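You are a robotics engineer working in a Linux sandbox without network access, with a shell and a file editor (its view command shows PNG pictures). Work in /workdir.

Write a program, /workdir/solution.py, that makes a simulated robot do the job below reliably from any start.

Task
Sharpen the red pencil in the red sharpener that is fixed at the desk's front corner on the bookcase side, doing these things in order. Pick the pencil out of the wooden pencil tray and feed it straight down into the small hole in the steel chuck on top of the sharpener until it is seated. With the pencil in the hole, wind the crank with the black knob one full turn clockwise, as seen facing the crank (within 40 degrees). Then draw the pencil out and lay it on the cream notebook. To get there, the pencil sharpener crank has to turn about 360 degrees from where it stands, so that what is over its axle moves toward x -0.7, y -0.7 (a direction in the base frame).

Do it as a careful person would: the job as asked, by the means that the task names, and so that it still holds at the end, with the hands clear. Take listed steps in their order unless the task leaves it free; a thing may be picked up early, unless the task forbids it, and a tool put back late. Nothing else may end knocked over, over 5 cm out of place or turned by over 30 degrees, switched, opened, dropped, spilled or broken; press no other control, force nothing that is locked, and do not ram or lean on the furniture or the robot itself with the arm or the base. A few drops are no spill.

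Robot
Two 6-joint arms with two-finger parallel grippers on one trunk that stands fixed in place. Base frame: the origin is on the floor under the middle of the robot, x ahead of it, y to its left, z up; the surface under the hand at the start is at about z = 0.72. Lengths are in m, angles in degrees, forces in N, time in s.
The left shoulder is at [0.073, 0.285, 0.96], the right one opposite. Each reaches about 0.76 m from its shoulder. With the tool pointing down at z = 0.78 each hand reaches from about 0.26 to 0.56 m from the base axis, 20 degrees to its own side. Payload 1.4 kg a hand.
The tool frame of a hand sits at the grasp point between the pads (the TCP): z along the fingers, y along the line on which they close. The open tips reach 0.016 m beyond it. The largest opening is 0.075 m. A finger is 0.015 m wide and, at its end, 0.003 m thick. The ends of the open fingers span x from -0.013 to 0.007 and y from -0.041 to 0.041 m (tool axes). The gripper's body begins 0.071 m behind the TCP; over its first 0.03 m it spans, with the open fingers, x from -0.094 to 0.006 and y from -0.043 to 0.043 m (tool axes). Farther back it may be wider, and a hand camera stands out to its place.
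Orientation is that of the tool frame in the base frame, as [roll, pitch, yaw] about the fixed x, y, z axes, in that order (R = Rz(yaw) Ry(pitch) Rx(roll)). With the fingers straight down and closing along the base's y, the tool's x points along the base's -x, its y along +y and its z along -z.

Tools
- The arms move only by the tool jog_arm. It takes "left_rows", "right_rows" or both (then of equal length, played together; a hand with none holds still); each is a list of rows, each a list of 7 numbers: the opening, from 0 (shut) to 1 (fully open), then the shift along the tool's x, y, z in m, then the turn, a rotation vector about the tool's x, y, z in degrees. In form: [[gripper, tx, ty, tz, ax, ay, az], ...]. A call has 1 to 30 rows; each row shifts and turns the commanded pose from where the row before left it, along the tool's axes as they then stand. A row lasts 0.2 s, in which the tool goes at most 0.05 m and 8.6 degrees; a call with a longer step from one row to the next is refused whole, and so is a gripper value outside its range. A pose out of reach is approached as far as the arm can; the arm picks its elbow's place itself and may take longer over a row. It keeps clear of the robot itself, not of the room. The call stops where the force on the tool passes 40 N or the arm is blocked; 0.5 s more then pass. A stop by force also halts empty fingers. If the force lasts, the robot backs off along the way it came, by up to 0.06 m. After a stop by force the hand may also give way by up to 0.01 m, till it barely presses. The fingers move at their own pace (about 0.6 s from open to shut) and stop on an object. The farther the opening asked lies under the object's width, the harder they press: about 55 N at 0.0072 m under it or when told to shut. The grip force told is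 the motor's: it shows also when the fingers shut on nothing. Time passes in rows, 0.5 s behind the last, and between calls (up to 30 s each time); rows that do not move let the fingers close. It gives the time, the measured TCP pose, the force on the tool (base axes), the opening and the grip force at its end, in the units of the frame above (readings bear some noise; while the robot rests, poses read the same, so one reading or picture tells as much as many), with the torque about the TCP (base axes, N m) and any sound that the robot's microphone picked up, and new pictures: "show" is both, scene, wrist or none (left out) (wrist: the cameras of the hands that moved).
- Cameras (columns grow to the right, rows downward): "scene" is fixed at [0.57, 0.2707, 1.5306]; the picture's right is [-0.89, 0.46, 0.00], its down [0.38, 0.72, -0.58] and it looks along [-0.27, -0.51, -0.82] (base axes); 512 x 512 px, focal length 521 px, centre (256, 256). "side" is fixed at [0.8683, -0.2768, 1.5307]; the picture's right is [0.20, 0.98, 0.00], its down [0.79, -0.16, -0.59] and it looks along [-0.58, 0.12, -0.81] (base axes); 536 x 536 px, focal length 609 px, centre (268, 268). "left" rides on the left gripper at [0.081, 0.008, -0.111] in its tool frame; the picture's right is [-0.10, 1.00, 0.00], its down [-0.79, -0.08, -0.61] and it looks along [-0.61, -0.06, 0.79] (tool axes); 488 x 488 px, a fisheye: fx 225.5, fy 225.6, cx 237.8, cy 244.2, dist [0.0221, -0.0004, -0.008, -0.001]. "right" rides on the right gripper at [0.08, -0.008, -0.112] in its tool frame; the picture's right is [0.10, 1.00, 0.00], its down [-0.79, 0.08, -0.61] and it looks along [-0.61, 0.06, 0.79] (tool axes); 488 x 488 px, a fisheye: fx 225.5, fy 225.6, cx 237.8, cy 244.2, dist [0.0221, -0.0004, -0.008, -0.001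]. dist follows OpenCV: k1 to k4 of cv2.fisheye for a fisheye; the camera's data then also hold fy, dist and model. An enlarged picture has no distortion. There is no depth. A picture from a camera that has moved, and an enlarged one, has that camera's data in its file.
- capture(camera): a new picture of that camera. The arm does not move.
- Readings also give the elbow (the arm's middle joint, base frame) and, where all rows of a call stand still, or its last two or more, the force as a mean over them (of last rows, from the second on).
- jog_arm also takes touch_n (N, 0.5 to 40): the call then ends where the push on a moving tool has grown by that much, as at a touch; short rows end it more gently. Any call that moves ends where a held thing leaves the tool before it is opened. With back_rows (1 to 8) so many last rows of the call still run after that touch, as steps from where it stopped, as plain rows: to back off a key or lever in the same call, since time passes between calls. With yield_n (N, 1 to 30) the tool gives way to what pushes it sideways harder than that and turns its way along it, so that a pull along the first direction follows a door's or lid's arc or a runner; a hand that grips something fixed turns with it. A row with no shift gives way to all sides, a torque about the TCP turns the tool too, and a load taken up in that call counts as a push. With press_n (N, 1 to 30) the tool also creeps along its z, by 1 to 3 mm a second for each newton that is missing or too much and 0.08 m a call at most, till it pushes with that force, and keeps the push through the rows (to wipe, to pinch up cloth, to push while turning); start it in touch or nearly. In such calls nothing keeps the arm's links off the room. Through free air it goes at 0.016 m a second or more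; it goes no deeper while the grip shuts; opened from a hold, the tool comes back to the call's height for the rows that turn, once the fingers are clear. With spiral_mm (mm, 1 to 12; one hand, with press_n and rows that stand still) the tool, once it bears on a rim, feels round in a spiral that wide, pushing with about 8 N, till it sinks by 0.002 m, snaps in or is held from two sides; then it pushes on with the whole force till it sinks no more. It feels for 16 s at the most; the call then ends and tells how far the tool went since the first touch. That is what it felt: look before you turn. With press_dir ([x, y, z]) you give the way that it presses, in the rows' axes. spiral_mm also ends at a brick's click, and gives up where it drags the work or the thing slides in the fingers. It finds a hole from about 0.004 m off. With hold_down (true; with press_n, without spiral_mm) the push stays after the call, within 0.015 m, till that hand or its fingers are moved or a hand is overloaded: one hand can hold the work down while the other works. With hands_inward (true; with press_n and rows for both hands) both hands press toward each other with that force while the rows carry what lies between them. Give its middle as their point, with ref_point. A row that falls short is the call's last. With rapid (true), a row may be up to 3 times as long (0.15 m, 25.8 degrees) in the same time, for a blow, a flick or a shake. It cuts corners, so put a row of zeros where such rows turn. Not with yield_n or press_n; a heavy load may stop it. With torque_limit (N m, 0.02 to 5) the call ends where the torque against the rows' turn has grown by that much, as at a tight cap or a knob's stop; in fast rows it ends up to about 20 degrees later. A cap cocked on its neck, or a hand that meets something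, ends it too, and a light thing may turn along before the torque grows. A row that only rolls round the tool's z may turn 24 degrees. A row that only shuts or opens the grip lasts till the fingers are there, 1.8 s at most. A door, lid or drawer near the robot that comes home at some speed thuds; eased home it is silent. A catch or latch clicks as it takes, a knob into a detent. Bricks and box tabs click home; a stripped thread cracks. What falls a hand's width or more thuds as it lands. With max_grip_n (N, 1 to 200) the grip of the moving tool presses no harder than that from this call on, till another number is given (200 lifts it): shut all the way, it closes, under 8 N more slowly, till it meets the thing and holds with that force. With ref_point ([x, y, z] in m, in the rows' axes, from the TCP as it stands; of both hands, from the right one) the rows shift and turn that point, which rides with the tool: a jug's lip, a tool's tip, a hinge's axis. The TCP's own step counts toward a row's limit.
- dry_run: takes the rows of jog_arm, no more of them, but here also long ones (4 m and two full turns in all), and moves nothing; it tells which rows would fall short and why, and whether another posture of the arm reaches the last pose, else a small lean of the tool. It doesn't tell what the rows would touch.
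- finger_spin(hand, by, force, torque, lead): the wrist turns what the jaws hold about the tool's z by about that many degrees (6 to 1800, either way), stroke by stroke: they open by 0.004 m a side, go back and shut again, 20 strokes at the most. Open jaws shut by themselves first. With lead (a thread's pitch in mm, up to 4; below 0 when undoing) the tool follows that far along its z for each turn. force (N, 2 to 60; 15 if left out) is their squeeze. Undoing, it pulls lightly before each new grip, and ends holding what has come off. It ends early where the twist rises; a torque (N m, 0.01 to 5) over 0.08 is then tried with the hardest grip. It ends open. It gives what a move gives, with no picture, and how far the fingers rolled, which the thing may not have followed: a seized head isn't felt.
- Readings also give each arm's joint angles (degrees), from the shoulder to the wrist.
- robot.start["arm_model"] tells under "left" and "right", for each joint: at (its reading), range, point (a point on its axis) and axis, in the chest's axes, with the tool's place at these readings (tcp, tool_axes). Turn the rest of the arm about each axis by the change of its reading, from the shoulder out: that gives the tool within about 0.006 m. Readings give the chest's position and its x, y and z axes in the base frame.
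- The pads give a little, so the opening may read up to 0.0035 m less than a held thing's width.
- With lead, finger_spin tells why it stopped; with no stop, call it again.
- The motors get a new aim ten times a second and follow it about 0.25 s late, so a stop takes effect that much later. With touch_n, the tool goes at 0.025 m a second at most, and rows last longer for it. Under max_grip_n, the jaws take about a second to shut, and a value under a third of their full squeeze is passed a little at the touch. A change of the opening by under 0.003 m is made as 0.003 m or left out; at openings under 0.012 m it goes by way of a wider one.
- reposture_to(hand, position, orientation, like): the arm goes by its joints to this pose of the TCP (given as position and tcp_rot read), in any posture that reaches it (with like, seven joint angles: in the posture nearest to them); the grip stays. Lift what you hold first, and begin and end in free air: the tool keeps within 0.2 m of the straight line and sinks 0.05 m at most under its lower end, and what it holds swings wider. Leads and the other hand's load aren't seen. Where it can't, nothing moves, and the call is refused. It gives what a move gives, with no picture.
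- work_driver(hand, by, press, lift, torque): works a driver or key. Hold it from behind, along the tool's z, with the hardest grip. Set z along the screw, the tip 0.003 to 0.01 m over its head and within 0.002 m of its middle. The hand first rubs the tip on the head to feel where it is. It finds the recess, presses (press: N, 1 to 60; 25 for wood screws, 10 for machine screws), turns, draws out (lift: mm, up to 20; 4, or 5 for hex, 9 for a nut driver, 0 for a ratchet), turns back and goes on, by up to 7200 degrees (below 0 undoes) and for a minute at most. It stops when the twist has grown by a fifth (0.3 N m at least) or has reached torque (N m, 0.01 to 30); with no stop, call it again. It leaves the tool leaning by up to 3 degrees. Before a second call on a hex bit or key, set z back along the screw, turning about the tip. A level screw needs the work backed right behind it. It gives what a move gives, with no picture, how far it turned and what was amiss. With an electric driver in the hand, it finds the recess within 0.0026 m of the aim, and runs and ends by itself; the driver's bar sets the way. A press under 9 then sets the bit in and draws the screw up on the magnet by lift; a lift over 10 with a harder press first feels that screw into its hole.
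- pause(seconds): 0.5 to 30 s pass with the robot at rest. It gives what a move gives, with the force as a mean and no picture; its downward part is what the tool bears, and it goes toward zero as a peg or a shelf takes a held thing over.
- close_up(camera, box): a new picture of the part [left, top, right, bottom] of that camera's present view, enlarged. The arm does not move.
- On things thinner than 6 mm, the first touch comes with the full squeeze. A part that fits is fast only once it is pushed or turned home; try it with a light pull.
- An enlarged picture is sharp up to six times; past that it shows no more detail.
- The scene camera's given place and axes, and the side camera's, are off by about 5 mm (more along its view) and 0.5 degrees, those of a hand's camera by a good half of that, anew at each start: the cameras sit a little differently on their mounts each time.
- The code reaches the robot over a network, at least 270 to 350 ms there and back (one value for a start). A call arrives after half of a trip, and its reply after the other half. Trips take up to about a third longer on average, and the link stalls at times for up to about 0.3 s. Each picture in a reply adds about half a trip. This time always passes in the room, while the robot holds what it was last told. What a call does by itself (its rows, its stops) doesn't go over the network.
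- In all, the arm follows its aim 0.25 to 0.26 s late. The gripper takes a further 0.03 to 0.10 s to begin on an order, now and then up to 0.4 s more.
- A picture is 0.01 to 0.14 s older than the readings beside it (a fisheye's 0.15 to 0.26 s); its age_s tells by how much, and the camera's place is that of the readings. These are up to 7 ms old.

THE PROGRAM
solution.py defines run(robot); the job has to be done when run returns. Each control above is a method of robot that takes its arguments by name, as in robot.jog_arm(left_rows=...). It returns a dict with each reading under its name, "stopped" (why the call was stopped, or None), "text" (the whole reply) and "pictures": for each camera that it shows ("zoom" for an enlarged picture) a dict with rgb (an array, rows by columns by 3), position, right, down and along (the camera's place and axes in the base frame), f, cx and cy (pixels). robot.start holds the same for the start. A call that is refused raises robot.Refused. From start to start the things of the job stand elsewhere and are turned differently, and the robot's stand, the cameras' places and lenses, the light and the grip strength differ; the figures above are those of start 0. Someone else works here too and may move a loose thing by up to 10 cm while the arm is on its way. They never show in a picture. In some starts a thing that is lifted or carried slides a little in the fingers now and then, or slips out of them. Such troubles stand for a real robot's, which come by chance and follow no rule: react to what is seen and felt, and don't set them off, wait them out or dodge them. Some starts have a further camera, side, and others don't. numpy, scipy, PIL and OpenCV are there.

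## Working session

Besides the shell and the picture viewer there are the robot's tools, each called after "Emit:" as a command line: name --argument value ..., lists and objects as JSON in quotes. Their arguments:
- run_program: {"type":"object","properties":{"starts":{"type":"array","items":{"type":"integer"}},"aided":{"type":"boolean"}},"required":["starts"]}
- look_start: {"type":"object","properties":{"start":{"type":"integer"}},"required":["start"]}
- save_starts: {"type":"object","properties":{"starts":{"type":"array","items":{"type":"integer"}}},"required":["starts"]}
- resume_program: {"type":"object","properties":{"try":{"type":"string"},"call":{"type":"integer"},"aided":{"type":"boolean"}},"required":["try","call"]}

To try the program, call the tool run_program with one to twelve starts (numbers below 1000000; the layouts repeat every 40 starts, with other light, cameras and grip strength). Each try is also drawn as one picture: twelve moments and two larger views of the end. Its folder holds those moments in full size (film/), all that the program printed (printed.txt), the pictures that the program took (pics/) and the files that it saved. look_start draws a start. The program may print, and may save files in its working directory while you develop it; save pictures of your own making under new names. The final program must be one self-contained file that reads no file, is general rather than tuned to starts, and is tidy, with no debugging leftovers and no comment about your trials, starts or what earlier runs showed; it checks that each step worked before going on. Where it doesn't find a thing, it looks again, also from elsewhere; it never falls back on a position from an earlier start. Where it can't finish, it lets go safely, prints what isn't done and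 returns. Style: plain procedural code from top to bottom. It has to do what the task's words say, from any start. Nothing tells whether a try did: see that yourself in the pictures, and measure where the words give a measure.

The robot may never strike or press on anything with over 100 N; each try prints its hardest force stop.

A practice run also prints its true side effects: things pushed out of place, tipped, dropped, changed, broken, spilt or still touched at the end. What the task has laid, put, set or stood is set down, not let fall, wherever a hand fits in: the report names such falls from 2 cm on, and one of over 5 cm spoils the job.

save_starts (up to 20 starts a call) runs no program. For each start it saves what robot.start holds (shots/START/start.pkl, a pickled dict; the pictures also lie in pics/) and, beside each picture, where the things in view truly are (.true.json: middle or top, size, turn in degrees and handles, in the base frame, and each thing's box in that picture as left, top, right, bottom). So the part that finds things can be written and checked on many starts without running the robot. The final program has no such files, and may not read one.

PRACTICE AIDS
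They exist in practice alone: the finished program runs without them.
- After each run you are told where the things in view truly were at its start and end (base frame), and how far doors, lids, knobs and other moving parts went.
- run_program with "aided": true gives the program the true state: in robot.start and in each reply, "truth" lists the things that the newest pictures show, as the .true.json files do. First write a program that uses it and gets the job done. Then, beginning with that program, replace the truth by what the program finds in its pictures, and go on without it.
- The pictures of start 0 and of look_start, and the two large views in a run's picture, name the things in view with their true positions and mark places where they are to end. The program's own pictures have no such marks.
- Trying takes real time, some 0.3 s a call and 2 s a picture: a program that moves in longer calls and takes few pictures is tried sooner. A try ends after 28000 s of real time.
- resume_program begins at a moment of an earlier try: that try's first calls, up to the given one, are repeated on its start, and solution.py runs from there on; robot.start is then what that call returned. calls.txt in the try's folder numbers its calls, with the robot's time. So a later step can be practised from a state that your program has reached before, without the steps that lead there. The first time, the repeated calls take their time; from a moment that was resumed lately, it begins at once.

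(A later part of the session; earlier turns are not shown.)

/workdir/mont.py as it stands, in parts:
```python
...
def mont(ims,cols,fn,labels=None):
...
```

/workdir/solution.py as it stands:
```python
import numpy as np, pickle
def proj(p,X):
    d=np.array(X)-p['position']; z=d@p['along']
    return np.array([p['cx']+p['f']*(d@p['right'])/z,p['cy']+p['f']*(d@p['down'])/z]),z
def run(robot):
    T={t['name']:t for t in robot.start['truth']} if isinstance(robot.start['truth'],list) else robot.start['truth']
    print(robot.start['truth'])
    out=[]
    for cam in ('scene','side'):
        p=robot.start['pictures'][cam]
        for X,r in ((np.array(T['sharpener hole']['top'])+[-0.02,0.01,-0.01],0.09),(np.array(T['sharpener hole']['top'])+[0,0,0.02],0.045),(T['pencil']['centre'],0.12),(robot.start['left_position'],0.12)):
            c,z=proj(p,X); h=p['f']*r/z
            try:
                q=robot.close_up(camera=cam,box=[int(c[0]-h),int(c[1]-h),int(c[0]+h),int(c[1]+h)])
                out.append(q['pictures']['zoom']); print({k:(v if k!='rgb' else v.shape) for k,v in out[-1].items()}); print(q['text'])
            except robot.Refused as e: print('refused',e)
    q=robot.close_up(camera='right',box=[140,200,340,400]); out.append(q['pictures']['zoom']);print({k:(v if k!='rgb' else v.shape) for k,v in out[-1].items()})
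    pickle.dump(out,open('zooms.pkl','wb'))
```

```bash
cd /workdir; cat > lib0.py <<'E'
import numpy as np, pickle, cv2
from scipy.spatial.transform import Rotation as Ro
np.set_printoptions(precision=4,suppress=True,linewidth=150)
UP=np.array([0,0,1.]);U=np.array([-1,-1,0])/2**.5;N=np.array([-1,1,0])/2**.5
NOW={};GRIP={'left':1.,'right':1.};LOG=[]
def note(r,tag=''):
    NOW.update({k:v for k,v in r.items() if k!='pictures'}); LOG.append((tag,r)); return r
def pose(s): return np.array(NOW[s+'_position']),Ro.from_euler('xyz',NOW[s+'_tcp_rot'],degrees=True).as_matrix()
def truth(n):
    for t in NOW['truth']:
        if t['name']==n: return t
def rows_to(s,p,R,step=0.035,turn=7.):
    p0,R0=pose(s); rv=Ro.from_matrix(R0.T@R).as_rotvec()
    n=max(1,int(np.ceil(max(np.linalg.norm(p-p0)/step,np.degrees(np.linalg.norm(rv))/turn))))
    return [[GRIP[s],*((R0@Ro.from_rotvec(rv*i/n).as_matrix()).T@(p-p0)/n),*np.degrees(rv/n)] for i in range(n)]
def jog(robot,s,rows,**k):
    for i in range(0,len(rows),30):
        r=note(robot.jog_arm(**{s+'_rows':[[float(x) for x in w] for w in rows[i:i+30]]},**k))
        if r['stopped']: print('STOP',r['stopped']);break
    return r
def go(robot,s,p,R,n=1,step=0.035,**k):
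    for i in range(n):
        r=jog(robot,s,rows_to(s,p,R,step),**k)
        a,b=pose(s); print(s,'t',NOW['time'],'err mm',(a-p)*1000,'deg',np.degrees(Ro.from_matrix(b@R.T).as_rotvec()),'F',NOW[s+'_contact_force'],'q',NOW[s+'_joint angles'])
    return r
def rot(ax,d): return Ro.from_rotvec(np.array(ax)*np.radians(d)).as_matrix()
def frame(x,z): return np.array([x,np.cross(z,x),z]).T
def snap(robot,tag,cams=(),zooms=()):
    for c in cams: note(robot.capture(camera=c),tag+'_'+c)
    for c,b in zooms: note(robot.close_up(camera=c,box=[int(x) for x in b]),tag+'_z'+c)
def zoom_at(robot,tag,c,X,r):
    p=robot.start['pictures'][c] if c in robot.start['pictures'] else None
    if p is None: p=pickle.load(open('/workdir/shots/%d/start.pkl'%START,'rb'))['pictures'][c]
    d=np.array(X)-p['position']; z=d@p['along'];h=p['f']*r/z;W=p['rgb'].shape[0]
    u=np.clip([p['cx']+p['f']*(d@p['right'])/z,p['cy']+p['f']*(d@p['down'])/z],h,W-h)
    snap(robot,tag,zooms=[(c,[u[0]-h,u[1]-h,u[0]+h,u[1]+h])])
def save(): pickle.dump(LOG,open('log.pkl','wb'))
E
cat > e1.py <<'E'
def run(robot):
    note(robot.start)
    try: main(robot)
    finally: save()
def main(robot):
    P=np.array(truth('pencil')['centre']);H=np.array(truth('sharpener hole')['top'])+[0,0,0.04]
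    K=np.array(truth('pencil sharpener crank')['handles'][0])
    R=frame(U,-UP); R=R@rot([1,0,0],10*np.sign(R[:,1]@N))@rot([0,1,0],-20)
    GRIP['right']=0.24
    go(robot,'right',np.r_[0.40,-0.33,1.0],frame(U,-UP))
    go(robot,'right',P-R[:,2]*0.012+[0,0,0.12],R,2)
    snap(robot,'hi',['right'],[('right',[120,120,360,360])])
    go(robot,'right',P-R[:,2]*0.012+[0,0,0.03],R,4)
    snap(robot,'lo',['right'],[('right',[120,80,360,320]),('right',[190,200,290,300])])
    zoom_at(robot,'lo','scene',P+[0,0,0.03],0.08);zoom_at(robot,'lo','side',P+[0,0,0.03],0.08)
    p=35;RL=frame(N*np.sin(np.radians(p))-UP*np.cos(np.radians(p)),-N*np.cos(np.radians(p))-UP*np.sin(np.radians(p)))
    go(robot,'left',K+N*0.06+[0,0,0.16],RL,2)
    snap(robot,'L1',['left'],[('left',[120,120,360,360])])
    go(robot,'left',K+N*0.06+[0,0,0.04],RL,3)
    snap(robot,'L2',['left','scene'],[('left',[120,120,360,360])])
    for d in (0.001,0.001,0.001,0.001,0.001,0.001,-0.001,-0.001,-0.001,-0.001,-0.001,-0.001,-0.001,-0.001,0,0):
        jog(robot,'right',[[GRIP['right'],0,d,0,0,0,0]]); print(d,R.T@(pose('right')[0]-P)*1000,NOW['right_contact_force'])
    print(LOG[-1][1]['text'])
E
cat lib0.py e1.py > solution.py
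cat > show.py <<'E'
import pickle,sys,glob,mont
d=sorted(glob.glob('runs/*'))[-1] if len(sys.argv)<2 or sys.argv[1]=='-' else glob.glob('runs/'+sys.argv[1]+'*')[0]
L=pickle.load(open(d+'/log.pkl','rb'))
ims=[(f'{i} {t}',p['rgb']) for i,(t,r) in enumerate(L) if t for p in r['pictures'].values()]
if len(sys.argv)>2: ims=[x for x in ims if any(k in x[0] for k in sys.argv[2:])]
print(d,len(ims))
mont.mont([b for a,b in ims[:12]],4,'v/a.png',[a for a,b in ims])
if len(ims)>12: mont.mont([b for a,b in ims[12:24]],4,'v/b.png',[a for a,b in ims[12:]])
E
```

```text
(no output)
```

Emit:
run_program --starts '[6]' --aided true

```text
start 6: the program ran to its end; ended at 42 s after 40 calls; force stops 0; side effects: none; picture: runs/004_start6/film.png
truly, at the start (base frame, m): pencil middle [0.573, -0.268, 0.728], turned -135.0 degrees; sharpener hole top [0.516, 0.035, 0.802], turned -135.0 degrees; pencil sharpener crank middle [0.449, 0.067, 0.786], turned to 0.0 degrees (shut 0.0, open 360.0); stamp book middle [0.482, -0.178, 0.726], turned 124.0 degrees; music box lid middle [0.228, -0.468, 0.796], turned to -0.0 degrees (shut 0.0, open 100.0); alarm clock hour button middle [0.119, -0.552, 0.782], slid to -0.0 (shut 0.0, open 0.002); music box crank middle [0.166, -0.427, 0.758], turned to 0.1 degrees (shut 0.0, open 360.0); music box middle [0.23, -0.47, 0.755], turned -135.0 degrees; alarm clock minute button middle [0.091, -0.57, 0.782], slid to -0.0 (shut 0.0, open 0.002); snake plant middle [0.219, -0.686, 0.97], turned 45.0 degrees; alarm switch middle [0.058, -0.592, 0.787], slid to 0.0 (shut 0.0, open 0.016); alarm clock middle [0.081, -0.576, 0.75], turned -147.0 degrees; shavings drawer middle [0.504, 0.047, 0.74], slid to 0.0 (shut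 0.0, open 0.051); coin purse middle [0.272, -0.301, 0.733]; desk calendar middle [0.487, -0.453, 0.785], turned -135.0 degrees; receipt drawer middle [0.125, -0.496, 0.626], slid to 0.0 (shut 0.0, open 0.296)
truly, at the end (base frame, m): pencil middle [0.573, -0.268, 0.728], turned -135.0 degrees; sharpener hole top [0.516, 0.035, 0.802], turned -135.0 degrees; pencil sharpener crank middle [0.449, 0.067, 0.786], turned to 0.0 degrees (shut 0.0, open 360.0); stamp book middle [0.482, -0.178, 0.726], turned 124.0 degrees; pencil middle [0.559, -0.254, 0.728], turned -135.0 degrees; pencil tray middle [0.572, -0.27, 0.726], turned 45.0 degrees; pencil middle [0.587, -0.283, 0.728], turned -135.0 degrees; shavings drawer middle [0.504, 0.047, 0.74], slid to 0.0 (shut 0.0, open 0.051); guide book middle [0.725, -0.216, 0.815], turned -135.0 degrees; desk calendar middle [0.487, -0.453, 0.785], turned -135.0 degrees; guide book middle [0.746, -0.195, 0.815], turned -135.0 degrees; letter drawer middle [0.437, -0.182, 0.624], slid to 0.0 (shut 0.0, open 0.296); guide book middle [0.767, -0.173, 0.815], turned -135.0 degrees; coin purse middle [0.272, -0.301, 0.733]; sitting cushion middle [0.477, -0.223, 0.43]; music box middle [0.23, -0.47, 0.755], turned -135.0 degrees
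truly, parts that move: pencil sharpener crank turns from 0 (shut) to 360 (open) degrees: 0 at the start, 0 to 0 on the way, 0 at the end; music box lid turns from 0 (shut) to 100 (open) degrees: -0 at the start, -0 to -0 on the way, -0 at the end; alarm clock hour button slides from 0 (shut) to 2 (open) mm: -0 at the start, -0 to -0 on the way, -0 at the end; music box crank turns from 0 (shut) to 360 (open) degrees: 0.1 at the start, 0.1 to 0.1 on the way, 0.1 at the end; alarm clock minute button slides from 0 (shut) to 2 (open) mm: -0 at the start, -0 to -0 on the way, -0 at the end; alarm switch slides from 0 (shut) to 16 (open) mm: 0 at the start, 0 to 0 on the way, 0 at the end; shavings drawer slides from 0 (shut) to 51 (open) mm: 0 at the start, 0 to 0 on the way, 0 at the end; receipt drawer slides from 0 (shut) to 296 (open) mm: 0 at the start, 0 to 0 on the way, 0 at the end
3  0.0175 -1.305 ] deg [ 0.0793  0.2159 -0.0399] F [-0.9, 0.6, -0.2] q [4.8, 52.0, 0.0, 79.4, 27.2, 84.5, -40.8]
left t 17.1 err mm [ 1.0264  0.0736 -0.    ] deg [0.2004 0.3649 0.1366] F [3.3, -3.1, 1.1] q [23.8, -7.3, 0.0, 134.1, 0.6, 72.9, -12.5]
left t 18.2 err mm [-0.1736 -0.0264 -2.3   ] deg [0.2415 0.324  0.1183] F [3.2, -1.2, 0.1] q [23.9, -7.4, 0.0, 134.7, -0.1, 72.9, -12.5]
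left t 20.8 err mm [ 1.6264 -1.6264  4.8   ] deg [-0.2506 -0.8852 -0.1415] F [0.5, 0.9, 4.5] q [24.0, 13.2, 0.0, 148.1, -35.4, 72.9, -12.6]
left t 22.0 err mm [-0.2736 -0.0264 -0.8   ] deg [-0.1722 -0.2522 -0.1179] F [-1.4, 1.3, -0.3] q [23.8, 14.2, 0.0, 148.3, -35.9, 72.7, -12.6]
left t 23.0 err mm [-0.2736  0.2736 -1.    ] deg [-0.1011 -0.1818 -0.018 ] F [0.3, -0.5, -1.1] q [23.7, 14.2, 0.0, 148.4, -35.8, 72.6, -12.6]
0.001 [ -9.3678  -3.7256 -38.1425] [0.8, 0.2, 1.1]
0.001 [ -7.0047  -1.3941 -36.1983] [6.2, 0.9, -1.2]
0.001 [ -5.0557   1.0421 -34.7715] [3.3, 0.4, -0.7]
0.001 [ -5.3415   1.425  -34.5231] [3.0, 0.1, 0.2]
0.001 [ -4.0808   2.9563 -33.5404] [4.9, 0.1, -0.7]
0.001 [ -3.4865   4.4181 -32.7343] [1.2, -0.8, -0.5]
-0.001 [ -3.791    4.4356 -32.9509] [3.6, 0.0, -1.6]
-0.001 [ -3.4041   4.1048 -32.9216] [0.8, 0.6, -0.9]
-0.001 [ -3.2628   3.9656 -32.9469] [-2.2, 0.7, -1.9]
-0.001 [ -2.8895   3.2345 -33.1617] [-2.2, -0.5, -0.5]
-0.001 [ -4.2176   1.6684 -34.3296] [-3.3, 0.2, -0.8]
-0.001 [ -4.7141   0.9375 -34.66  ] [-3.2, 0.7, 0.5]
-0.001 [ -6.212   -0.5415 -35.6743] [-6.5, -0.7, 0.3]
-0.001 [ -6.6515  -1.7423 -36.2616] [-3.8, 0.1, -0.2]
0 [ -6.6768  -1.899  -36.331 ] [-4.4, -0.7, 0.3]
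0 [ -6.6768  -1.899  -36.331 ] [-4.0, -0.1, 1.1]
time: 41.9
left_position: [0.3903, 0.1111, 0.8251]
left_tcp_rot: [-180.0, 55.2, 135.0]
left_contact_force: [0.1, -0.2, 0.7]
left_mean force: [-0.18, -0.85, 0.01]
left_torque: [0.04, -0.04, 0.01]
left_gripper_width: 0.075
left_finger_force: 0.1
left_joint angles: [23.7, 14.2, 0.0, 148.4, -35.8, 72.6, -12.6]
left_elbow: [0.1382, 0.2659, 1.2159]
right_position: [0.5655, -0.2692, 0.7642]
right_tcp_rot: [-169.8, 19.4, -131.6]
right_contact_force: [-4.0, -0.1, 1.1]
right_mean force: [-4.13, 0.22, 0.0]
right_torque: [0.01, -0.02, -0.03]
right_gripper_width: 0.0177
right_finger_force: 0.1
right_joint angles: [4.9, 52.1, 0.0, 80.1, 26.7, 84.5, -40.8]
right_elbow: [0.287, -0.2812, 1.1218]
right joints allow a turn about the tool's z of: [160.0, -70.0]
chest position: [-0.0, -0.0, 0.96]
chest axes: [[1.0, 0.0, 0.0], [0.0, 1.0, 0.0], [0.0, 0.0, 1.0]]
```

```bash
cd /workdir; head -8 runs/004_start6/printed.txt; python3 show.py; python3 -c "
import pickle
L=pickle.load(open('runs/004_start6/log.pkl','rb'))
for t in L[-1][1]['truth']: print(t)
for t in L[9][1]['truth']: print(t)
"|cut -c1-250
```

```text
right t 2.2 err mm [-2.  -0.4  0.5] deg [ 0.2817 -0.425  -0.3004] F [-7.6, -0.2, -4.1] q [0.0, 21.8, 0.0, 73.8, 84.0, 89.8, -44.7]
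right t 4.6 err mm [-1.0133 -1.7825  2.395 ] deg [-0.4709  0.1961  0.3262] F [-3.6, -1.8, 1.2] q [4.8, 44.2, 0.0, 71.0, 43.5, 84.8, -41.4]
right t 5.7 err mm [0.7867 0.2175 1.495 ] deg [-0.0327 -0.0621 -0.0408] F [-8.2, -0.4, -0.2] q [4.9, 44.4, 0.0, 71.0, 43.0, 84.6, -40.8]
right t 8.2 err mm [3.8867 1.4175 2.595 ] deg [-0.0423 -0.6793 -0.0112] F [0.9, 0.1, 1.6] q [5.0, 51.9, 0.0, 78.8, 27.1, 84.6, -40.8]
right t 9.2 err mm [-0.0133  0.8175 -1.305 ] deg [0.0168 0.1454 0.0264] F [-1.2, 0.3, 1.9] q [4.9, 52.1, 0.0, 79.3, 27.1, 84.5, -40.8]
right t 10.3 err mm [-0.4133  0.3175 -1.605 ] deg [ 0.0793  0.2159 -0.0399] F [-4.7, 0.2, 1.5] q [4.9, 52.1, 0.0, 79.4, 27.2, 84.5, -40.8]
right t 11.4 err mm [-0.4133  0.0175 -1.305 ] deg [ 0.0793  0.2159 -0.0399] F [-0.9, 0.6, -0.2] q [4.8, 52.0, 0.0, 79.4, 27.2, 84.5, -40.8]
left t 17.1 err mm [ 1.0264  0.0736 -0.    ] deg [0.2004 0.3649 0.1366] F [3.3, -3.1, 1.1] q [23.8, -7.3, 0.0, 134.1, 0.6, 72.9, -12.5]
runs/004_start6 12
{'name': 'pencil', 'centre': [0.573, -0.268, 0.728], 'size': [0.007, 0.008, 0.157], 'yaw': -135.0, 'tilt': 90, 'foot_top_z': [0.724, 0.731]}
{'name': 'sharpener hole', 'top': [0.516, 0.035, 0.802], 'size': [0.024, 0.024], 'yaw': -135.0}
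{'name': 'pencil sharpener crank', 'centre': [0.449, 0.067, 0.786], 'handles': [[0.433, 0.068, 0.786]], 'moves': 'turns', 'axis': [0.71, -0.71, 0.0], 'pivot': [0.488, 0.064, 0.786], 'now': 0.0, 'shut_open': [0.0, 360.0]}
{'name': 'stamp book', 'centre': [0.482, -0.178, 0.726], 'size': [0.11, 0.15, 0.012], 'yaw': 124.0, 'tilt': 0, 'foot_top_z': [0.72, 0.732]}
{'name': 'pencil', 'centre': [0.559, -0.254, 0.728], 'size': [0.007, 0.008, 0.157], 'yaw': -135.0, 'tilt': 90, 'foot_top_z': [0.724, 0.731]}
{'name': 'pencil tray', 'centre': [0.572, -0.27, 0.726], 'size': [0.21, 0.075, 0.012], 'yaw': 45.0, 'tilt': 0, 'foot_top_z': [0.72, 0.732]}
{'name': 'pencil', 'centre': [0.587, -0.283, 0.728], 'size': [0.007, 0.008, 0.157], 'yaw': -135.0, 'tilt': 90, 'foot_top_z': [0.724, 0.731]}
{'name': 'shavings drawer', 'centre': [0.504, 0.047, 0.74], 'handles': [[0.485, 0.066, 0.757]], 'moves': 'slides', 'axis': [-0.71, 0.71, 0.0], 'now': 0.0, 'shut_open': [0.0, 0.051]}
{'name': 'guide book', 'centre': [0.725, -0.216, 0.815], 'size': [0.028, 0.13, 0.19], 'yaw': -135.0, 'tilt': 0, 'foot_top_z': [0.72, 0.91]}
{'name': 'desk calendar', 'centre': [0.487, -0.453, 0.785], 'size': [0.13, 0.084, 0.13], 'yaw': -135.0, 'tilt': 0, 'foot_top_z': [0.72, 0.85]}
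{'name': 'guide book', 'centre': [0.746, -0.195, 0.815], 'size': [0.028, 0.13, 0.19], 'yaw': -135.0, 'tilt': 0, 'foot_top_z': [0.72, 0.91]}
{'name': 'letter drawer', 'centre': [0.437, -0.182, 0.624], 'handles': [[0.317, -0.063, 0.642]], 'moves': 'slides', 'axis': [-0.71, 0.71, 0.0], 'now': 0.0, 'shut_open': [0.0, 0.296]}
{'name': 'guide book', 'centre': [0.767, -0.173, 0.815], 'size': [0.028, 0.13, 0.19], 'yaw': -135.0, 'tilt': 0, 'foot_top_z': [0.72, 0.91]}
{'name': 'coin purse', 'centre': [0.272, -0.301, 0.733], 'corners': [[0.217, -0.291, 0.733], [0.244, -0.349, 0.733], [0.327, -0.31, 0.733], [0.3, -0.253, 0.733]], 'top_z': 0.746}
{'name': 'sitting cushion', 'centre': [0.477, -0.223, 0.43], 'corners': [[0.488, 0.069, 0.429], [0.185, -0.213, 0.429], [0.467, -0.515, 0.429], [0.769, -0.233, 0.429]], 'top_z': 0.466}
{'name': 'music box', 'centre': [0.23, -0.47, 0.755], 'size': [0.13, 0.09, 0.07], 'yaw': -135.0, 'tilt': 0, 'foot_top_z': [0.72, 0.79]}
{'name': 'pencil', 'centre': [0.573, -0.268, 0.728], 'size': [0.007, 0.008, 0.157], 'yaw': -135.0, 'tilt': 90, 'foot_top_z': [0.724, 0.731]}
{'name': 'sharpener hole', 'top': [0.516, 0.035, 0.802], 'size': [0.024, 0.024], 'yaw': -135.0}
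{'name': 'pencil sharpener crank', 'centre': [0.449, 0.067, 0.786], 'handles': [[0.433, 0.068, 0.786]], 'moves': 'turns', 'axis': [0.71, -0.71, 0.0], 'pivot': [0.488, 0.064, 0.786], 'now': 0.0, 'shut_open': [0.0, 360.0]}
{'name': 'stamp book', 'centre': [0.482, -0.178, 0.726], 'size': [0.11, 0.15, 0.012], 'yaw': 124.0, 'tilt': 0, 'foot_top_z': [0.72, 0.732]}
{'name': 'pencil tray', 'centre': [0.572, -0.27, 0.726], 'size': [0.21, 0.075, 0.012], 'yaw': 45.0, 'tilt': 0, 'foot_top_z': [0.72, 0.732]}
{'name': 'pencil', 'centre': [0.559, -0.254, 0.728], 'size': [0.007, 0.008, 0.157], 'yaw': -135.0, 'tilt': 90, 'foot_top_z': [0.724, 0.731]}
{'name': 'pencil', 'centre': [0.587, -0.283, 0.728], 'size': [0.007, 0.008, 0.157], 'yaw': -135.0, 'tilt': 90, 'foot_top_z': [0.724, 0.731]}
{'name': 'guide book', 'centre': [0.725, -0.216, 0.815], 'size': [0.028, 0.13, 0.19], 'yaw': -135.0, 'tilt': 0, 'foot_top_z': [0.72, 0.91]}
{'name': 'guide book', 'centre': [0.746, -0.195, 0.815], 'size': [0.028, 0.13, 0.19], 'yaw': -135.0, 'tilt': 0, 'foot_top_z': [0.72, 0.91]}
{'name': 'desk calendar', 'centre': [0.487, -0.453, 0.785], 'size': [0.13, 0.084, 0.13], 'yaw': -135.0, 'tilt': 0, 'foot_top_z': [0.72, 0.85]}
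{'name': 'letter drawer', 'centre': [0.437, -0.182, 0.624], 'handles': [[0.317, -0.063, 0.642]], 'moves': 'slides', 'axis': [-0.71, 0.71, 0.0], 'now': 0.0, 'shut_open': [0.0, 0.296]}
{'name': 'guide book', 'centre': [0.767, -0.173, 0.815], 'size': [0.028, 0.13, 0.19], 'yaw': -135.0, 'tilt': 0, 'foot_top_z': [0.72, 0.91]}
{'name': 'coin purse', 'centre': [0.272, -0.301, 0.733], 'corners': [[0.217, -0.291, 0.733], [0.244, -0.349, 0.733], [0.327, -0.31, 0.733], [0.3, -0.253, 0.733]], 'top_z': 0.746}
{'name': 'shavings drawer', 'centre': [0.504, 0.047, 0.74], 'handles': [[0.485, 0.066, 0.757]], 'moves': 'slides', 'axis': [-0.71, 0.71, 0.0], 'now': 0.0, 'shut_open': [0.0, 0.051]}
{'name': 'sitting cushion', 'centre': [0.477, -0.223, 0.43], 'corners': [[0.488, 0.069, 0.429], [0.185, -0.213, 0.429], [0.467, -0.515, 0.429], [0.769, -0.233, 0.429]], 'top_z': 0.466}
{'name': 'music box', 'centre': [0.23, -0.47, 0.755], 'size': [0.13, 0.09, 0.07], 'yaw': -135.0, 'tilt': 0, 'foot_top_z': [0.72, 0.79]}
```

View /workdir/v/a.png

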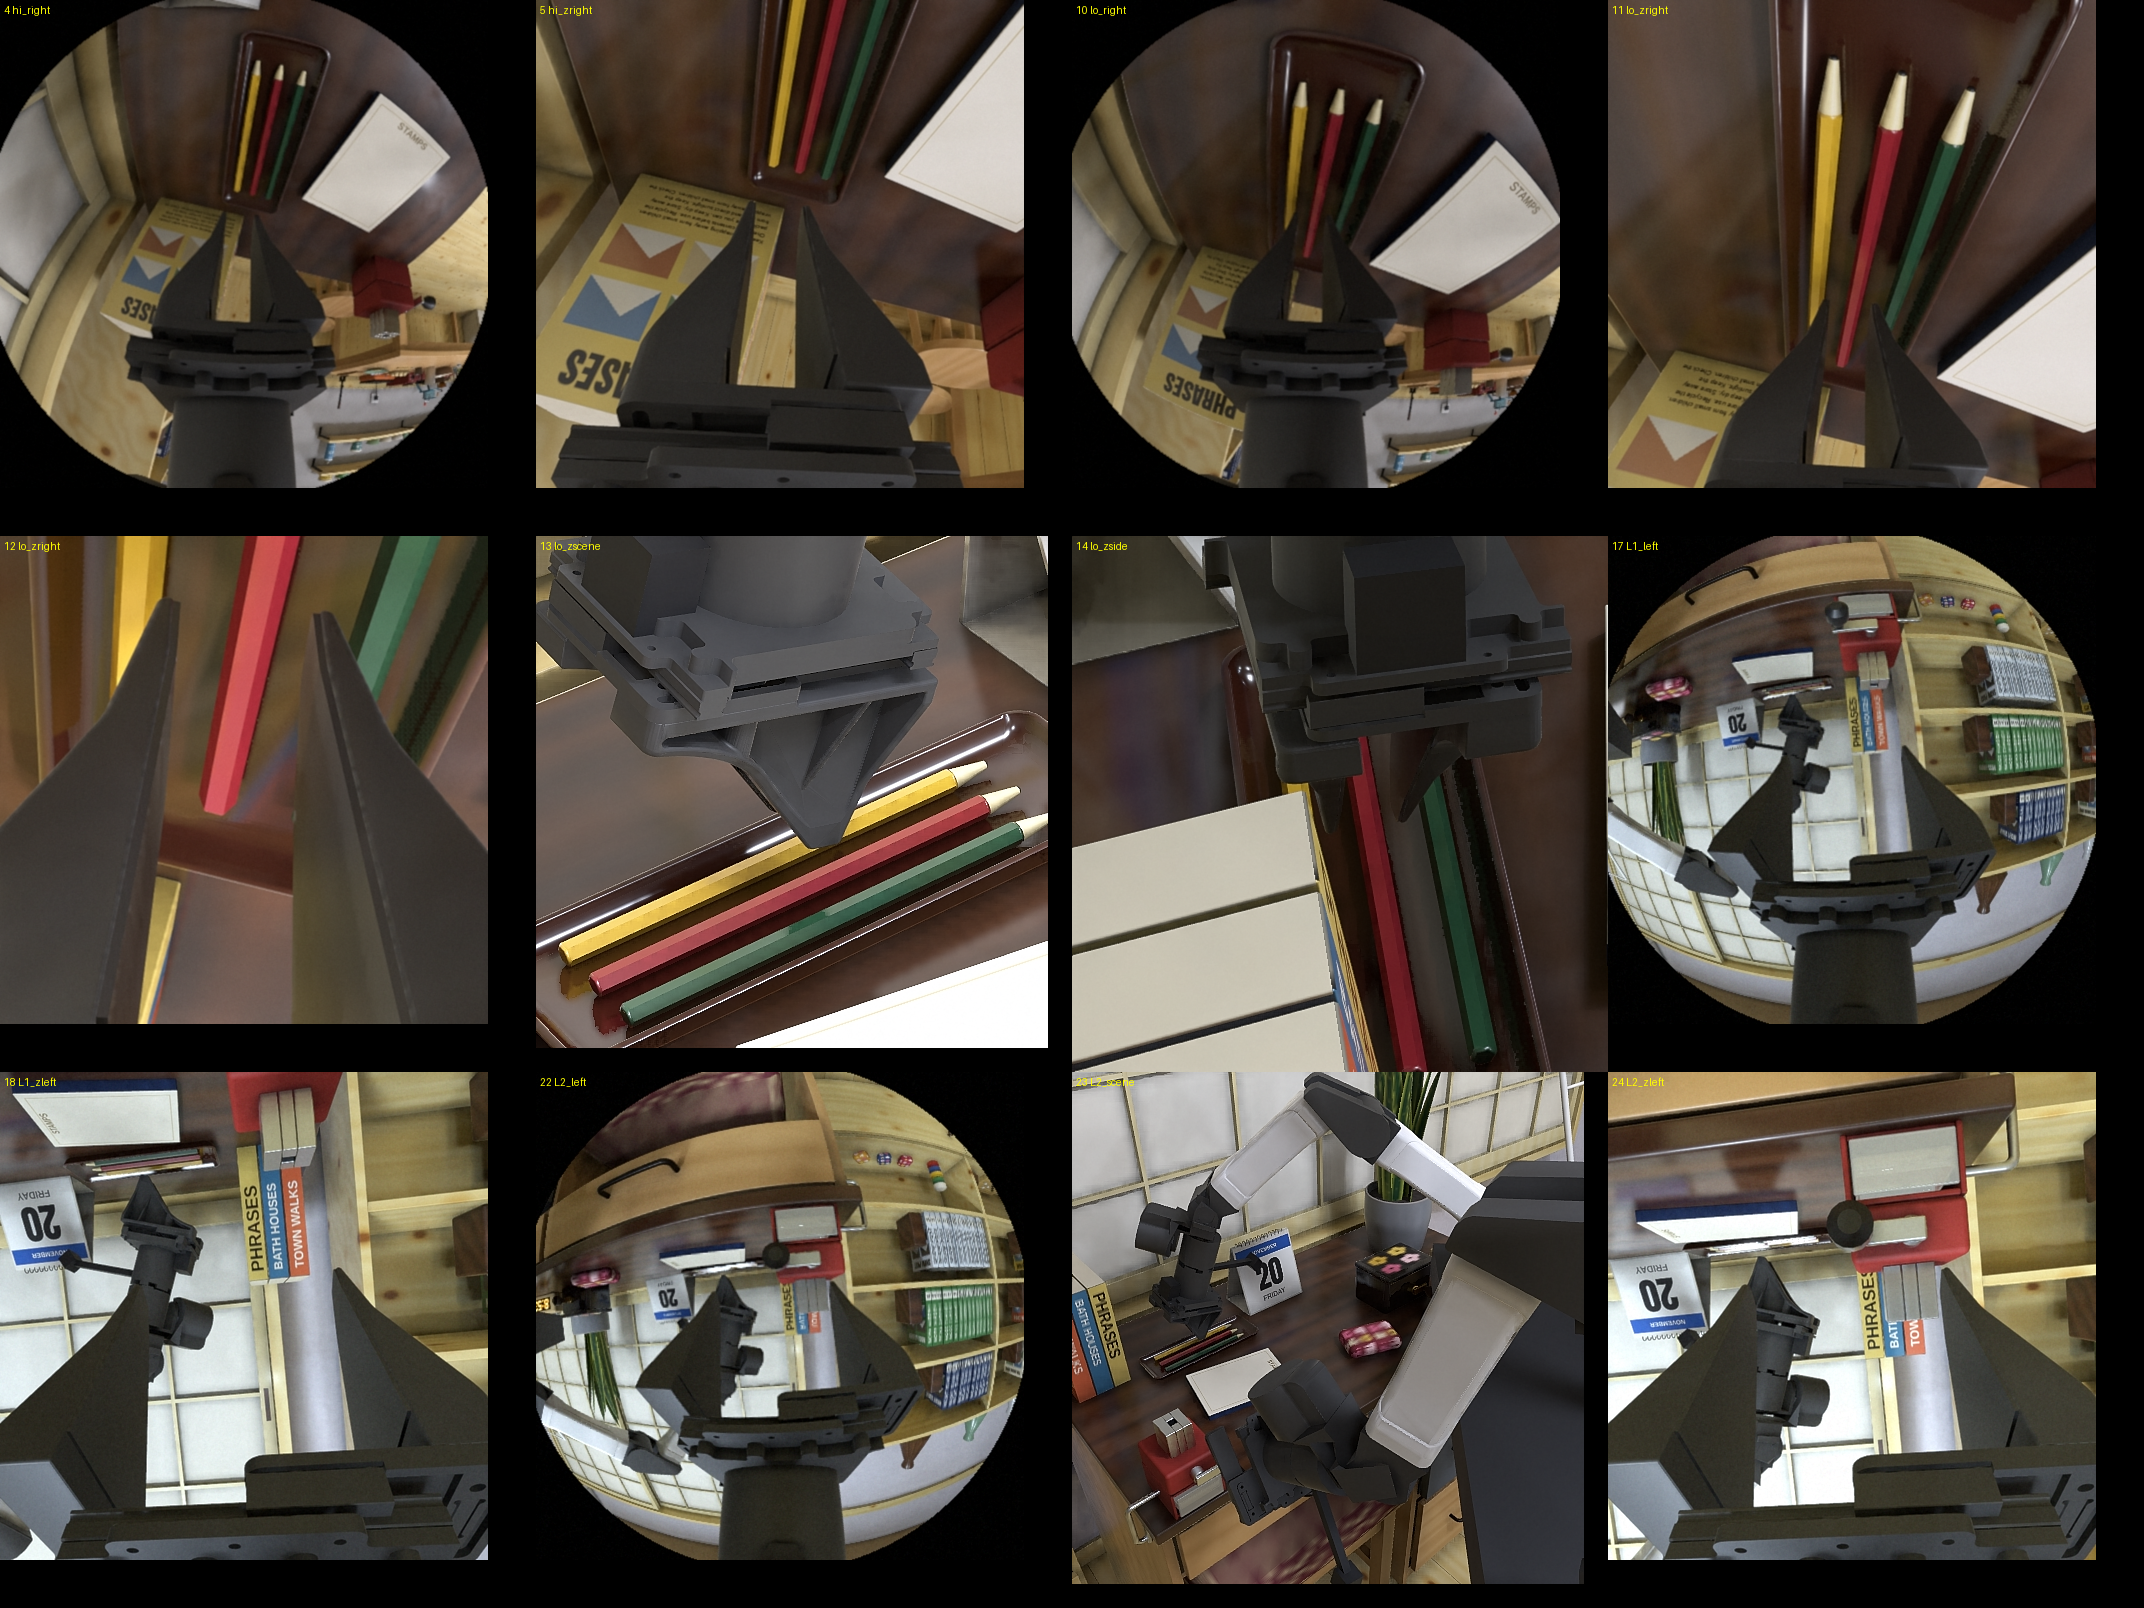

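```bash
cd /workdir; cat > t1.py <<'E'
import pickle,numpy as np,cv2,json,glob
from scipy.spatial.transform import Rotation as Ro
from scipy.optimize import least_squares
np.set_printoptions(precision=2,suppress=True,linewidth=160)
U=np.array([-1,-1,0])/2**.5;N=np.array([-1,1,0])/2**.5;Z=np.array([0,0,1.])
def axes(p): return np.array([p['right'],p['down'],p['along']]).T
def camrays(p,uv):
    uv=np.asarray(uv,float); x=(uv[...,0]-p['cx'])/p['f'];y=(uv[...,1]-p['cy'])/p.get('fy',p['f'])
    if p.get('model')=='fisheye':
        rd=np.hypot(x,y)+1e-9;t=rd.copy();k=p['dist']
        for i in range(6): t=rd/(1+k[0]*t**2+k[1]*t**4+k[2]*t**6+k[3]*t**8)
        return np.stack([x/rd*np.sin(t),y/rd*np.sin(t),np.cos(t)],-1)
    d=np.stack([x,y,np.ones_like(x)],-1);return d/np.linalg.norm(d,axis=-1,keepdims=True)
def campix(p,c):
    if p.get('model')=='fisheye':
        r=np.hypot(c[...,0],c[...,1])+1e-9;t=np.arctan2(r,c[...,2]);k=p['dist'];s=t*(1+k[0]*t**2+k[1]*t**4+k[2]*t**6+k[3]*t**8)/r
    else: s=1/c[...,2]
    return np.stack([p['cx']+p['f']*c[...,0]*s,p['cy']+p.get('fy',p['f'])*c[...,1]*s],-1)
def proj(p,X): return campix(p,(X-p['position'])@axes(p))
def manhattan(p,yaw=-135):
    g=cv2.cvtColor(p['rgb'],cv2.COLOR_RGB2GRAY)
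    g=(255*(g/255.)**0.7).astype(np.uint8)
    L=cv2.createLineSegmentDetector().detect(g)[0][:,0].reshape(-1,2,2)
    ln=np.linalg.norm(L[:,0]-L[:,1],axis=1); m=L.mean(1)
    ok=(ln>12)&(np.hypot(m[:,0]-p['cx'],m[:,1]-p['cy'])<245)&~((m[:,1]>200+0.0*abs(m[:,0]-240))&(abs(m[:,0]-240)<np.minimum(135,65+(m[:,1]-200)*0.8)))
    L=L[ok];ln=ln[ok]
    r=camrays(p,L)@axes(p).T;n=np.cross(r[:,0],r[:,1]);n/=np.linalg.norm(n,axis=1,keepdims=True)
    A=np.array([U,N,Z]).T;R=np.eye(3)
    for s in (5,4,3,2,1.5,1,1,.7,.7,.7):
        nn=n@R.T;d=nn@A;k=abs(d).argmin(1);e=d[np.arange(len(d)),k]
        w=ln/(1+(e/np.radians(s))**2)**2
        J=np.cross(nn,A.T[k]);H=(J*w[:,None]).T@J
        R=Ro.from_rotvec(-np.linalg.solve(H+np.eye(3),(J*w[:,None]).T@e)).as_matrix()@R
    return R,np.linalg.eigvalsh(H),(abs(e)<0.02).mean()
if __name__=='__main__':
    L=pickle.load(open('runs/004_start6/log.pkl','rb'))
    for i,c in ((0,'right'),(0,'left'),(4,'right'),(10,'right'),(17,'left'),(22,'left')):
        p=L[i][1]['pictures'][c];R,ev,f=manhattan(p);print(i,c,np.degrees(Ro.from_matrix(R).as_rotvec()),ev,f)
    b=np.array([0.482,-0.178,0.732]);a=np.radians(124);ex=np.array([np.cos(a),np.sin(a),0]);ey=np.cross(Z,ex)
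    C=np.array([b+i*.055*ex+j*.075*ey for i,j in((1,1),(1,-1),(-1,-1),(-1,1))]);P=np.array([.573,-.268,.728])
    X=np.vstack([C,P+U*.0785,P-U*.0785])
    for i,obs in ((4,[(380,94),(450,157),(369,230),(304,196),(281,65),(254,195)]),(10,[(423,142),(487,222),(380,321),(298,276),(267,90),(236,256)])):
        p=L[i][1]['pictures']['right'];pr=proj(p,X);obs=np.array(obs,float);o=np.array([obs[np.linalg.norm(obs-q,axis=1).argmin()] for q in pr]);print(pr-o)
        r=least_squares(lambda x:(campix(p,(X-p['position']-x[:3])@(Ro.from_rotvec(x[3:]).as_matrix()@axes(p)))-o).ravel(),np.zeros(6))
        tcp=np.array(L[i-1][1]['right_position'])
        print(r.x[:3]*1000,np.degrees(r.x[3:]),r.fun,'tcp err',(p['position']+r.x[:3]+Ro.from_rotvec(r.x[3:]).apply(tcp-p['position'])-tcp)*1000)
    for s in range(12):
        st=pickle.load(open(f'shots/{s}/start.pkl','rb'))
        print(s,[np.degrees(Ro.from_matrix(manhattan(st['pictures'][c])[0]).as_rotvec()) for c in ('left','right')])
    p=L[12][1]['pictures']['zoom'];r=L[9][1];R=Ro.from_euler('xyz',r['right_tcp_rot'],degrees=True).as_matrix()
    print({k:v for k,v in p.items() if k!='rgb'},r['right_gripper_width'])
    print(proj(p,np.array(r['right_position'])+np.array([[0.007,-.00885,.016],[0.007,.00885,.016],[0.002,-.00885,.016],[-.013,.00885,.016]])@R.T))
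    print(L[12][1].keys())
E
python3 t1.py
```

```text
0 right [0.74 1.38 2.09] [279.13 433.71 754.63] 0.2731707317073171
0 left [-0.23 -1.15 -0.18] [239.25 336.78 974.62] 0.38095238095238093
4 right [-2.05  1.85  1.25] [ 366.46 1069.15 1480.77] 0.6033057851239669
10 right [-1.94  1.76  1.64] [ 336.69  769.65 1063.82] 0.5811965811965812
17 left [ 0.01 -1.35 -0.46] [ 643.98  718.39 2471.44] 0.5177514792899408
22 left [ 0.   -1.46 -0.34] [ 577.69  660.27 2683.75] 0.5160256410256411
[[ 0.67 -7.65]
 [ 0.75 -5.79]
 [-2.02 -3.92]
 [-2.22 -8.19]
 [-3.78 -4.94]
 [-1.45 -7.18]]
[ 3.57 -3.99 -0.25] [-0.79  0.9   0.68] [ 0.38 -0.79  0.34 -0.13 -1.11  1.89  0.37 -0.55  0.54  1.22 -0.44 -1.81] tcp err [ 1.42 -4.1  -2.61]
[[  2.35  -6.98]
 [ -2.86 -34.7 ]
 [ -0.51 -17.66]
 [ -3.08  -5.63]
 [ -3.98   0.34]
 [  0.16  -6.22]]
[ 6.81 21.77 17.85] [-11.66   2.81   0.46] [ 6.03  5.42 -1.44 -7.33 -1.45 -0.8  -5.01 -4.15  4.54  0.77 -1.83  6.58] tcp err [1.98 4.6  0.09]
0 [array([4.25, 1.43, 1.41]), array([-0.54, -1.48,  1.1 ])]
1 [array([-0.59, -3.92,  0.56]), array([-0.96, -1.51,  2.41])]
2 [array([1.89, 0.93, 0.82]), array([1.72, 2.49, 0.35])]
3 [array([1.01, 2.38, 2.15]), array([ 1.  , -0.95, -1.8 ])]
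4 [array([ 2.41, -0.72,  0.  ]), array([ 0.92, -1.6 ,  1.18])]
5 [array([ 0.89, -0.42, -0.05]), array([-0.38,  2.36,  1.69])]
6 [array([-0.23, -1.15, -0.18]), array([0.74, 1.38, 2.09])]
7 [array([ 0.34, -0.36, -4.53]), array([-1.15, -1.42, -6.56])]
8 [array([ 0.22,  0.33, -0.92]), array([-3.29, -2.64,  0.89])]
9 [array([0.96, 4.53, 2.49]), array([-0.  , -3.31,  3.72])]
10 [array([ 0.81, -2.26, -0.75]), array([-0.26, -1.71, -0.29])]
11 [array([-0.88, -1.22, -1.59]), array([-0.96,  0.23,  1.86])]
{'position': array([ 0.48, -0.35,  0.85]), 'right': array([-0.75,  0.62, -0.2 ]), 'down': array([0.22, 0.53, 0.82]), 'along': array([ 0.62,  0.57, -0.54]), 'f': 1062.9, 'cx': 232.6, 'cy': 214.8, 'age_s': 0.219} 0.0177
[[173.31  59.23]
 [301.64  70.4 ]
 [171.01  90.6 ]
 [283.15 186.94]]
dict_keys(['stopped', 'text', '4.71 times; it has an f, cx and cy of its own', 'truth', 'pictures'])
```

```bash
cd /workdir; sed -n '/^def axes/,/^if __name__/p' t1.py | head -n -1 | sed 's/,Z\]/,UP]/' > lib1.py
cat > e2.py <<'E'
def run(robot):
    note(robot.start)
    try: main(robot)
    finally: save()
def err(robot,s,tag):
    r=note(robot.capture(camera=s),tag+'_'+s); E=manhattan(r['pictures'][s])[0]; print(tag,'orient err',np.degrees(Ro.from_matrix(E).as_rotvec())); return E,r['pictures'][s]
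def pitched(az,p):
    h=np.array([np.cos(np.radians(az)),np.sin(np.radians(az)),0]);p=np.radians(p)
    return frame(h*np.sin(p)-UP*np.cos(p),-h*np.cos(p)-UP*np.sin(p))
def view(robot,H,az,el,tag,d=0.31):
    R=pitched(az,el+10);h=np.array([np.cos(np.radians(az)),np.sin(np.radians(az)),0])
    c=H+d*(h*np.cos(np.radians(el))+UP*np.sin(np.radians(el)))
    go(robot,'left',c-R@[0.081,0.008,-0.111],R)
    E,p=err(robot,'left',tag)
    u=proj(p,H+[0,0,0.015]);snap(robot,tag,zooms=[('left',[u[0]-48,u[1]-48,u[0]+48,u[1]+48])])
def pen(robot):
    t=truth('pencil');print('   pencil',t,'w',NOW['right_gripper_width'],NOW['right_finger_force']);return t
def main(robot):
    P=np.array(truth('pencil')['centre']);H=np.array(truth('sharpener hole')['top'])+[0,0,0.04]
    K=np.array(truth('pencil sharpener crank')['handles'][0])
    view(robot,H,180,40,'B0');view(robot,H,120,40,'A0')
    a=20
    R=frame(U,-UP); R=R@rot([1,0,0],10*np.sign(R[:,1]@N))@rot([0,1,0],-a)
    GRIP['right']=0.23
    go(robot,'right',np.r_[0.40,-0.33,1.0],frame(U,-UP))
    go(robot,'right',P-R[:,2]*0.014+[0,0,0.04],R)
    E,p=err(robot,'right','hover');R=E.T@R
    go(robot,'right',P-R[:,2]*0.014+[0,0,0.012],R,2)
    snap(robot,'lo',zooms=[('right',[190,160,290,260])])
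    for i in range(18):
        jog(robot,'right',[[GRIP['right'],*(R.T@[0,0,-0.0012]),0,0,0]]);print(i,(pose('right')[0]-P)*1000,NOW['right_contact_force'])
        if NOW['right_contact_force'][2]>12: break
    snap(robot,'down',zooms=[('right',[190,160,290,260])])
    GRIP['right']=0;jog(robot,'right',[[0,0,0,0,0,0,0]]);pen(robot);print(NOW['right_contact_force'])
    zoom_at(robot,'grip','scene',P,0.05)
    p,R=pose('right');go(robot,'right',p+[0,0,0.03],R,step=0.01);go(robot,'right',p+[-0.03,0,0.15],R)
    snap(robot,'up',['right'],zooms=[('right',[190,160,290,260])]);pen(robot)
    RI=pitched(222,-a)
    go(robot,'right',H+[0,0,0.14]-RI[:,2]*0.014,RI)
    E,p=err(robot,'right','ins');pen(robot);RI=E.T@RI
    go(robot,'right',H+[0,0,0.0785+0.012]-RI[:,2]*0.014,RI,2)
    snap(robot,'ins',['right']);pen(robot)
    view(robot,H,120,40,'A1');view(robot,H,180,40,'B1');pen(robot)
    zoom_at(robot,'ins','scene',H+[0,0,0.04],0.1)
E
cat lib0.py lib1.py e2.py > solution.py
```

```text
(no output)
```

Emit:
run_program --starts '[6]' --aided true

```text
start 6: the program ran to its end; ended at 54 s after 49 calls; force stops 0; side effects: pencil is still touched; picture: runs/005_start6/film.png
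truly, at the start (base frame, m): pencil middle [0.573, -0.268, 0.728], turned -135.0 degrees; sharpener hole top [0.516, 0.035, 0.802], turned -135.0 degrees; pencil sharpener crank middle [0.449, 0.067, 0.786], turned to 0.0 degrees (shut 0.0, open 360.0); stamp book middle [0.482, -0.178, 0.726], turned 124.0 degrees; music box lid middle [0.228, -0.468, 0.796], turned to -0.0 degrees (shut 0.0, open 100.0); alarm clock hour button middle [0.119, -0.552, 0.782], slid to -0.0 (shut 0.0, open 0.002); music box crank middle [0.166, -0.427, 0.758], turned to 0.1 degrees (shut 0.0, open 360.0); music box middle [0.23, -0.47, 0.755], turned -135.0 degrees; alarm clock minute button middle [0.091, -0.57, 0.782], slid to -0.0 (shut 0.0, open 0.002); snake plant middle [0.219, -0.686, 0.97], turned 45.0 degrees; alarm switch middle [0.058, -0.592, 0.787], slid to 0.0 (shut 0.0, open 0.016); alarm clock middle [0.081, -0.576, 0.75], turned -147.0 degrees; shavings drawer middle [0.504, 0.047, 0.74], slid to 0.0 (shut 0.0, open 0.051); coin purse middle [0.272, -0.301, 0.733]; desk calendar middle [0.487, -0.453, 0.785], turned -135.0 degrees; receipt drawer middle [0.125, -0.496, 0.626], slid to 0.0 (shut 0.0, open 0.296)
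truly, at the end (base frame, m): pencil middle [0.533, 0.018, 0.97], turned 68.0 degrees; sharpener hole top [0.516, 0.035, 0.802], turned -135.0 degrees; pencil sharpener crank middle [0.449, 0.067, 0.786], turned to 0.0 degrees (shut 0.0, open 360.0); stamp book middle [0.482, -0.178, 0.726], turned 124.0 degrees; shavings drawer middle [0.504, 0.047, 0.74], slid to 0.0 (shut 0.0, open 0.051); guide book middle [0.725, -0.216, 0.815], turned -135.0 degrees; guide book middle [0.746, -0.195, 0.815], turned -135.0 degrees; guide book middle [0.767, -0.173, 0.815], turned -135.0 degrees; pencil middle [0.56, -0.254, 0.728], turned -135.0 degrees; pencil tray middle [0.573, -0.27, 0.726], turned 45.0 degrees; pencil middle [0.588, -0.283, 0.728], turned -135.0 degrees; letter drawer middle [0.437, -0.182, 0.624], slid to 0.0 (shut 0.0, open 0.296)
truly, parts that move: pencil sharpener crank turns from 0 (shut) to 360 (open) degrees: 0 at the start, 0 to 0 on the way, 0 at the end; music box lid turns from 0 (shut) to 100 (open) degrees: -0 at the start, -0 to -0 on the way, -0 at the end; alarm clock hour button slides from 0 (shut) to 2 (open) mm: -0 at the start, -0 to -0 on the way, -0 at the end; music box crank turns from 0 (shut) to 360 (open) degrees: 0.1 at the start, 0.1 to 0.1 on the way, 0.1 at the end; alarm clock minute button slides from 0 (shut) to 2 (open) mm: -0 at the start, -0 to -0 on the way, -0 at the end; alarm switch slides from 0 (shut) to 16 (open) mm: 0 at the start, 0 to 0 on the way, 0 at the end; shavings drawer slides from 0 (shut) to 51 (open) mm: 0 at the start, 0 to 0 on the way, 0 at the end; receipt drawer slides from 0 (shut) to 296 (open) mm: 0 at the start, 0 to 0 on the way, 0 at the end
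4.8 -1.3 21.5] [-1.3, 0.6, 3.7]
3 [-4.7 -1.7 19.8] [0.2, 0.1, 2.8]
4 [-4.8 -1.9 18.6] [-0.7, 0.1, 2.9]
5 [-4.7 -1.8 17.7] [-0.2, -0.2, -0.3]
6 [-4.8 -1.8 17.3] [0.4, -0.1, 1.8]
7 [-4.6 -1.8 17. ] [0.0, 0.6, 3.6]
8 [-4.6 -1.8 16.9] [-0.9, 1.0, 2.9]
9 [-4.6 -1.8 16.7] [-1.6, 0.3, 4.2]
10 [-4.5 -1.8 16.7] [-2.2, -0.3, 4.6]
11 [-4.5 -1.8 16.5] [-2.3, 0.3, 4.8]
12 [-4.5 -1.8 16.5] [-3.5, 0.0, 4.9]
13 [-4.4 -1.9 16.3] [-2.7, 0.9, 7.2]
14 [-4.3 -1.9 16.2] [-2.0, 0.1, 5.8]
15 [-4.2 -1.9 16.2] [-2.9, 1.0, 7.2]
16 [-4.2 -1.9 16.1] [-2.1, -1.2, 7.4]
17 [-4.1 -1.9 16. ] [-4.1, 0.2, 8.2]
   pencil {'name': 'pencil', 'centre': [0.574, -0.268, 0.728], 'size': [0.007, 0.008, 0.157], 'yaw': 134.0, 'tilt': 90, 'foot_top_z': [0.723, 0.732]} w 0.0057 51.0
[-1.2, 0.3, 8.0]
right t 38.3 err mm [ -4.   -0.4 -26.7] deg [-0.0672  0.9502 -0.0304] F [8.4, 0.9, -3.3] q [4.2, 52.8, 0.0, 83.6, 20.3, 82.8, -39.0]
right t 40.2 err mm [-3.7 -1.6 -3.2] deg [-0.1033  1.4943  0.0201] F [-0.9, 0.3, -3.1] q [4.3, 34.2, 0.0, 81.3, 41.9, 82.8, -39.0]
   pencil {'name': 'pencil', 'centre': [0.539, -0.271, 0.873], 'size': [0.007, 0.008, 0.157], 'yaw': 137.0, 'tilt': 91, 'foot_top_z': [0.867, 0.879]} w 0.0057 51.2
right t 44.7 err mm [  2.5766 -19.9971   4.8883] deg [-4.7392  2.9768 -0.3705] F [-5.2, -2.7, 4.6] q [30.9, 34.4, 0.0, 127.6, -86.8, 79.1, 1.3]
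ins orient err [-2.522   0.465  -1.1768]
   pencil {'name': 'pencil', 'centre': [0.53, 0.017, 0.972], 'size': [0.007, 0.008, 0.157], 'yaw': 68.0, 'tilt': 9, 'foot_top_z': [0.893, 1.05]} w 0.0057 50.9
right t 46.3 err mm [  3.5552 -19.5196  54.0538] deg [-7.2696  3.4164 -1.4957] F [-3.2, -3.0, 2.8] q [30.9, 34.7, 0.0, 127.3, -86.8, 79.2, 1.3]
right t 47.4 err mm [  4.1552 -17.6196  52.6538] deg [-7.2494  3.4313 -1.4909] F [-2.3, -2.8, 1.8] q [31.1, 35.1, 0.0, 126.9, -86.9, 79.3, 1.3]
   pencil {'name': 'pencil', 'centre': [0.531, 0.019, 0.97], 'size': [0.007, 0.008, 0.157], 'yaw': 69.0, 'tilt': 9, 'foot_top_z': [0.891, 1.048]} w 0.0057 51.3
left t 48.9 err mm [-0.5344  0.4686 -0.099 ] deg [0.0866 0.05   0.    ] F [-6.7, 2.4, -2.5] q [17.7, 14.7, 0.0, 86.4, 47.1, 64.4, -34.9]
A1 orient err [-0.0533 -1.3329 -0.1939]
left t 52.6 err mm [-0.1252  6.8     0.801 ] deg [ 0.4604  0.098  -0.1147] F [-4.8, 7.5, -3.7] q [43.8, 16.8, 0.0, 83.4, 48.8, 116.6, 36.0]
B1 orient err [-0.0315 -0.7545 -0.5745]
   pencil {'name': 'pencil', 'centre': [0.532, 0.018, 0.97], 'size': [0.007, 0.008, 0.157], 'yaw': 68.0, 'tilt': 9, 'foot_top_z': [0.891, 1.048]} w 0.0057 50.9
```

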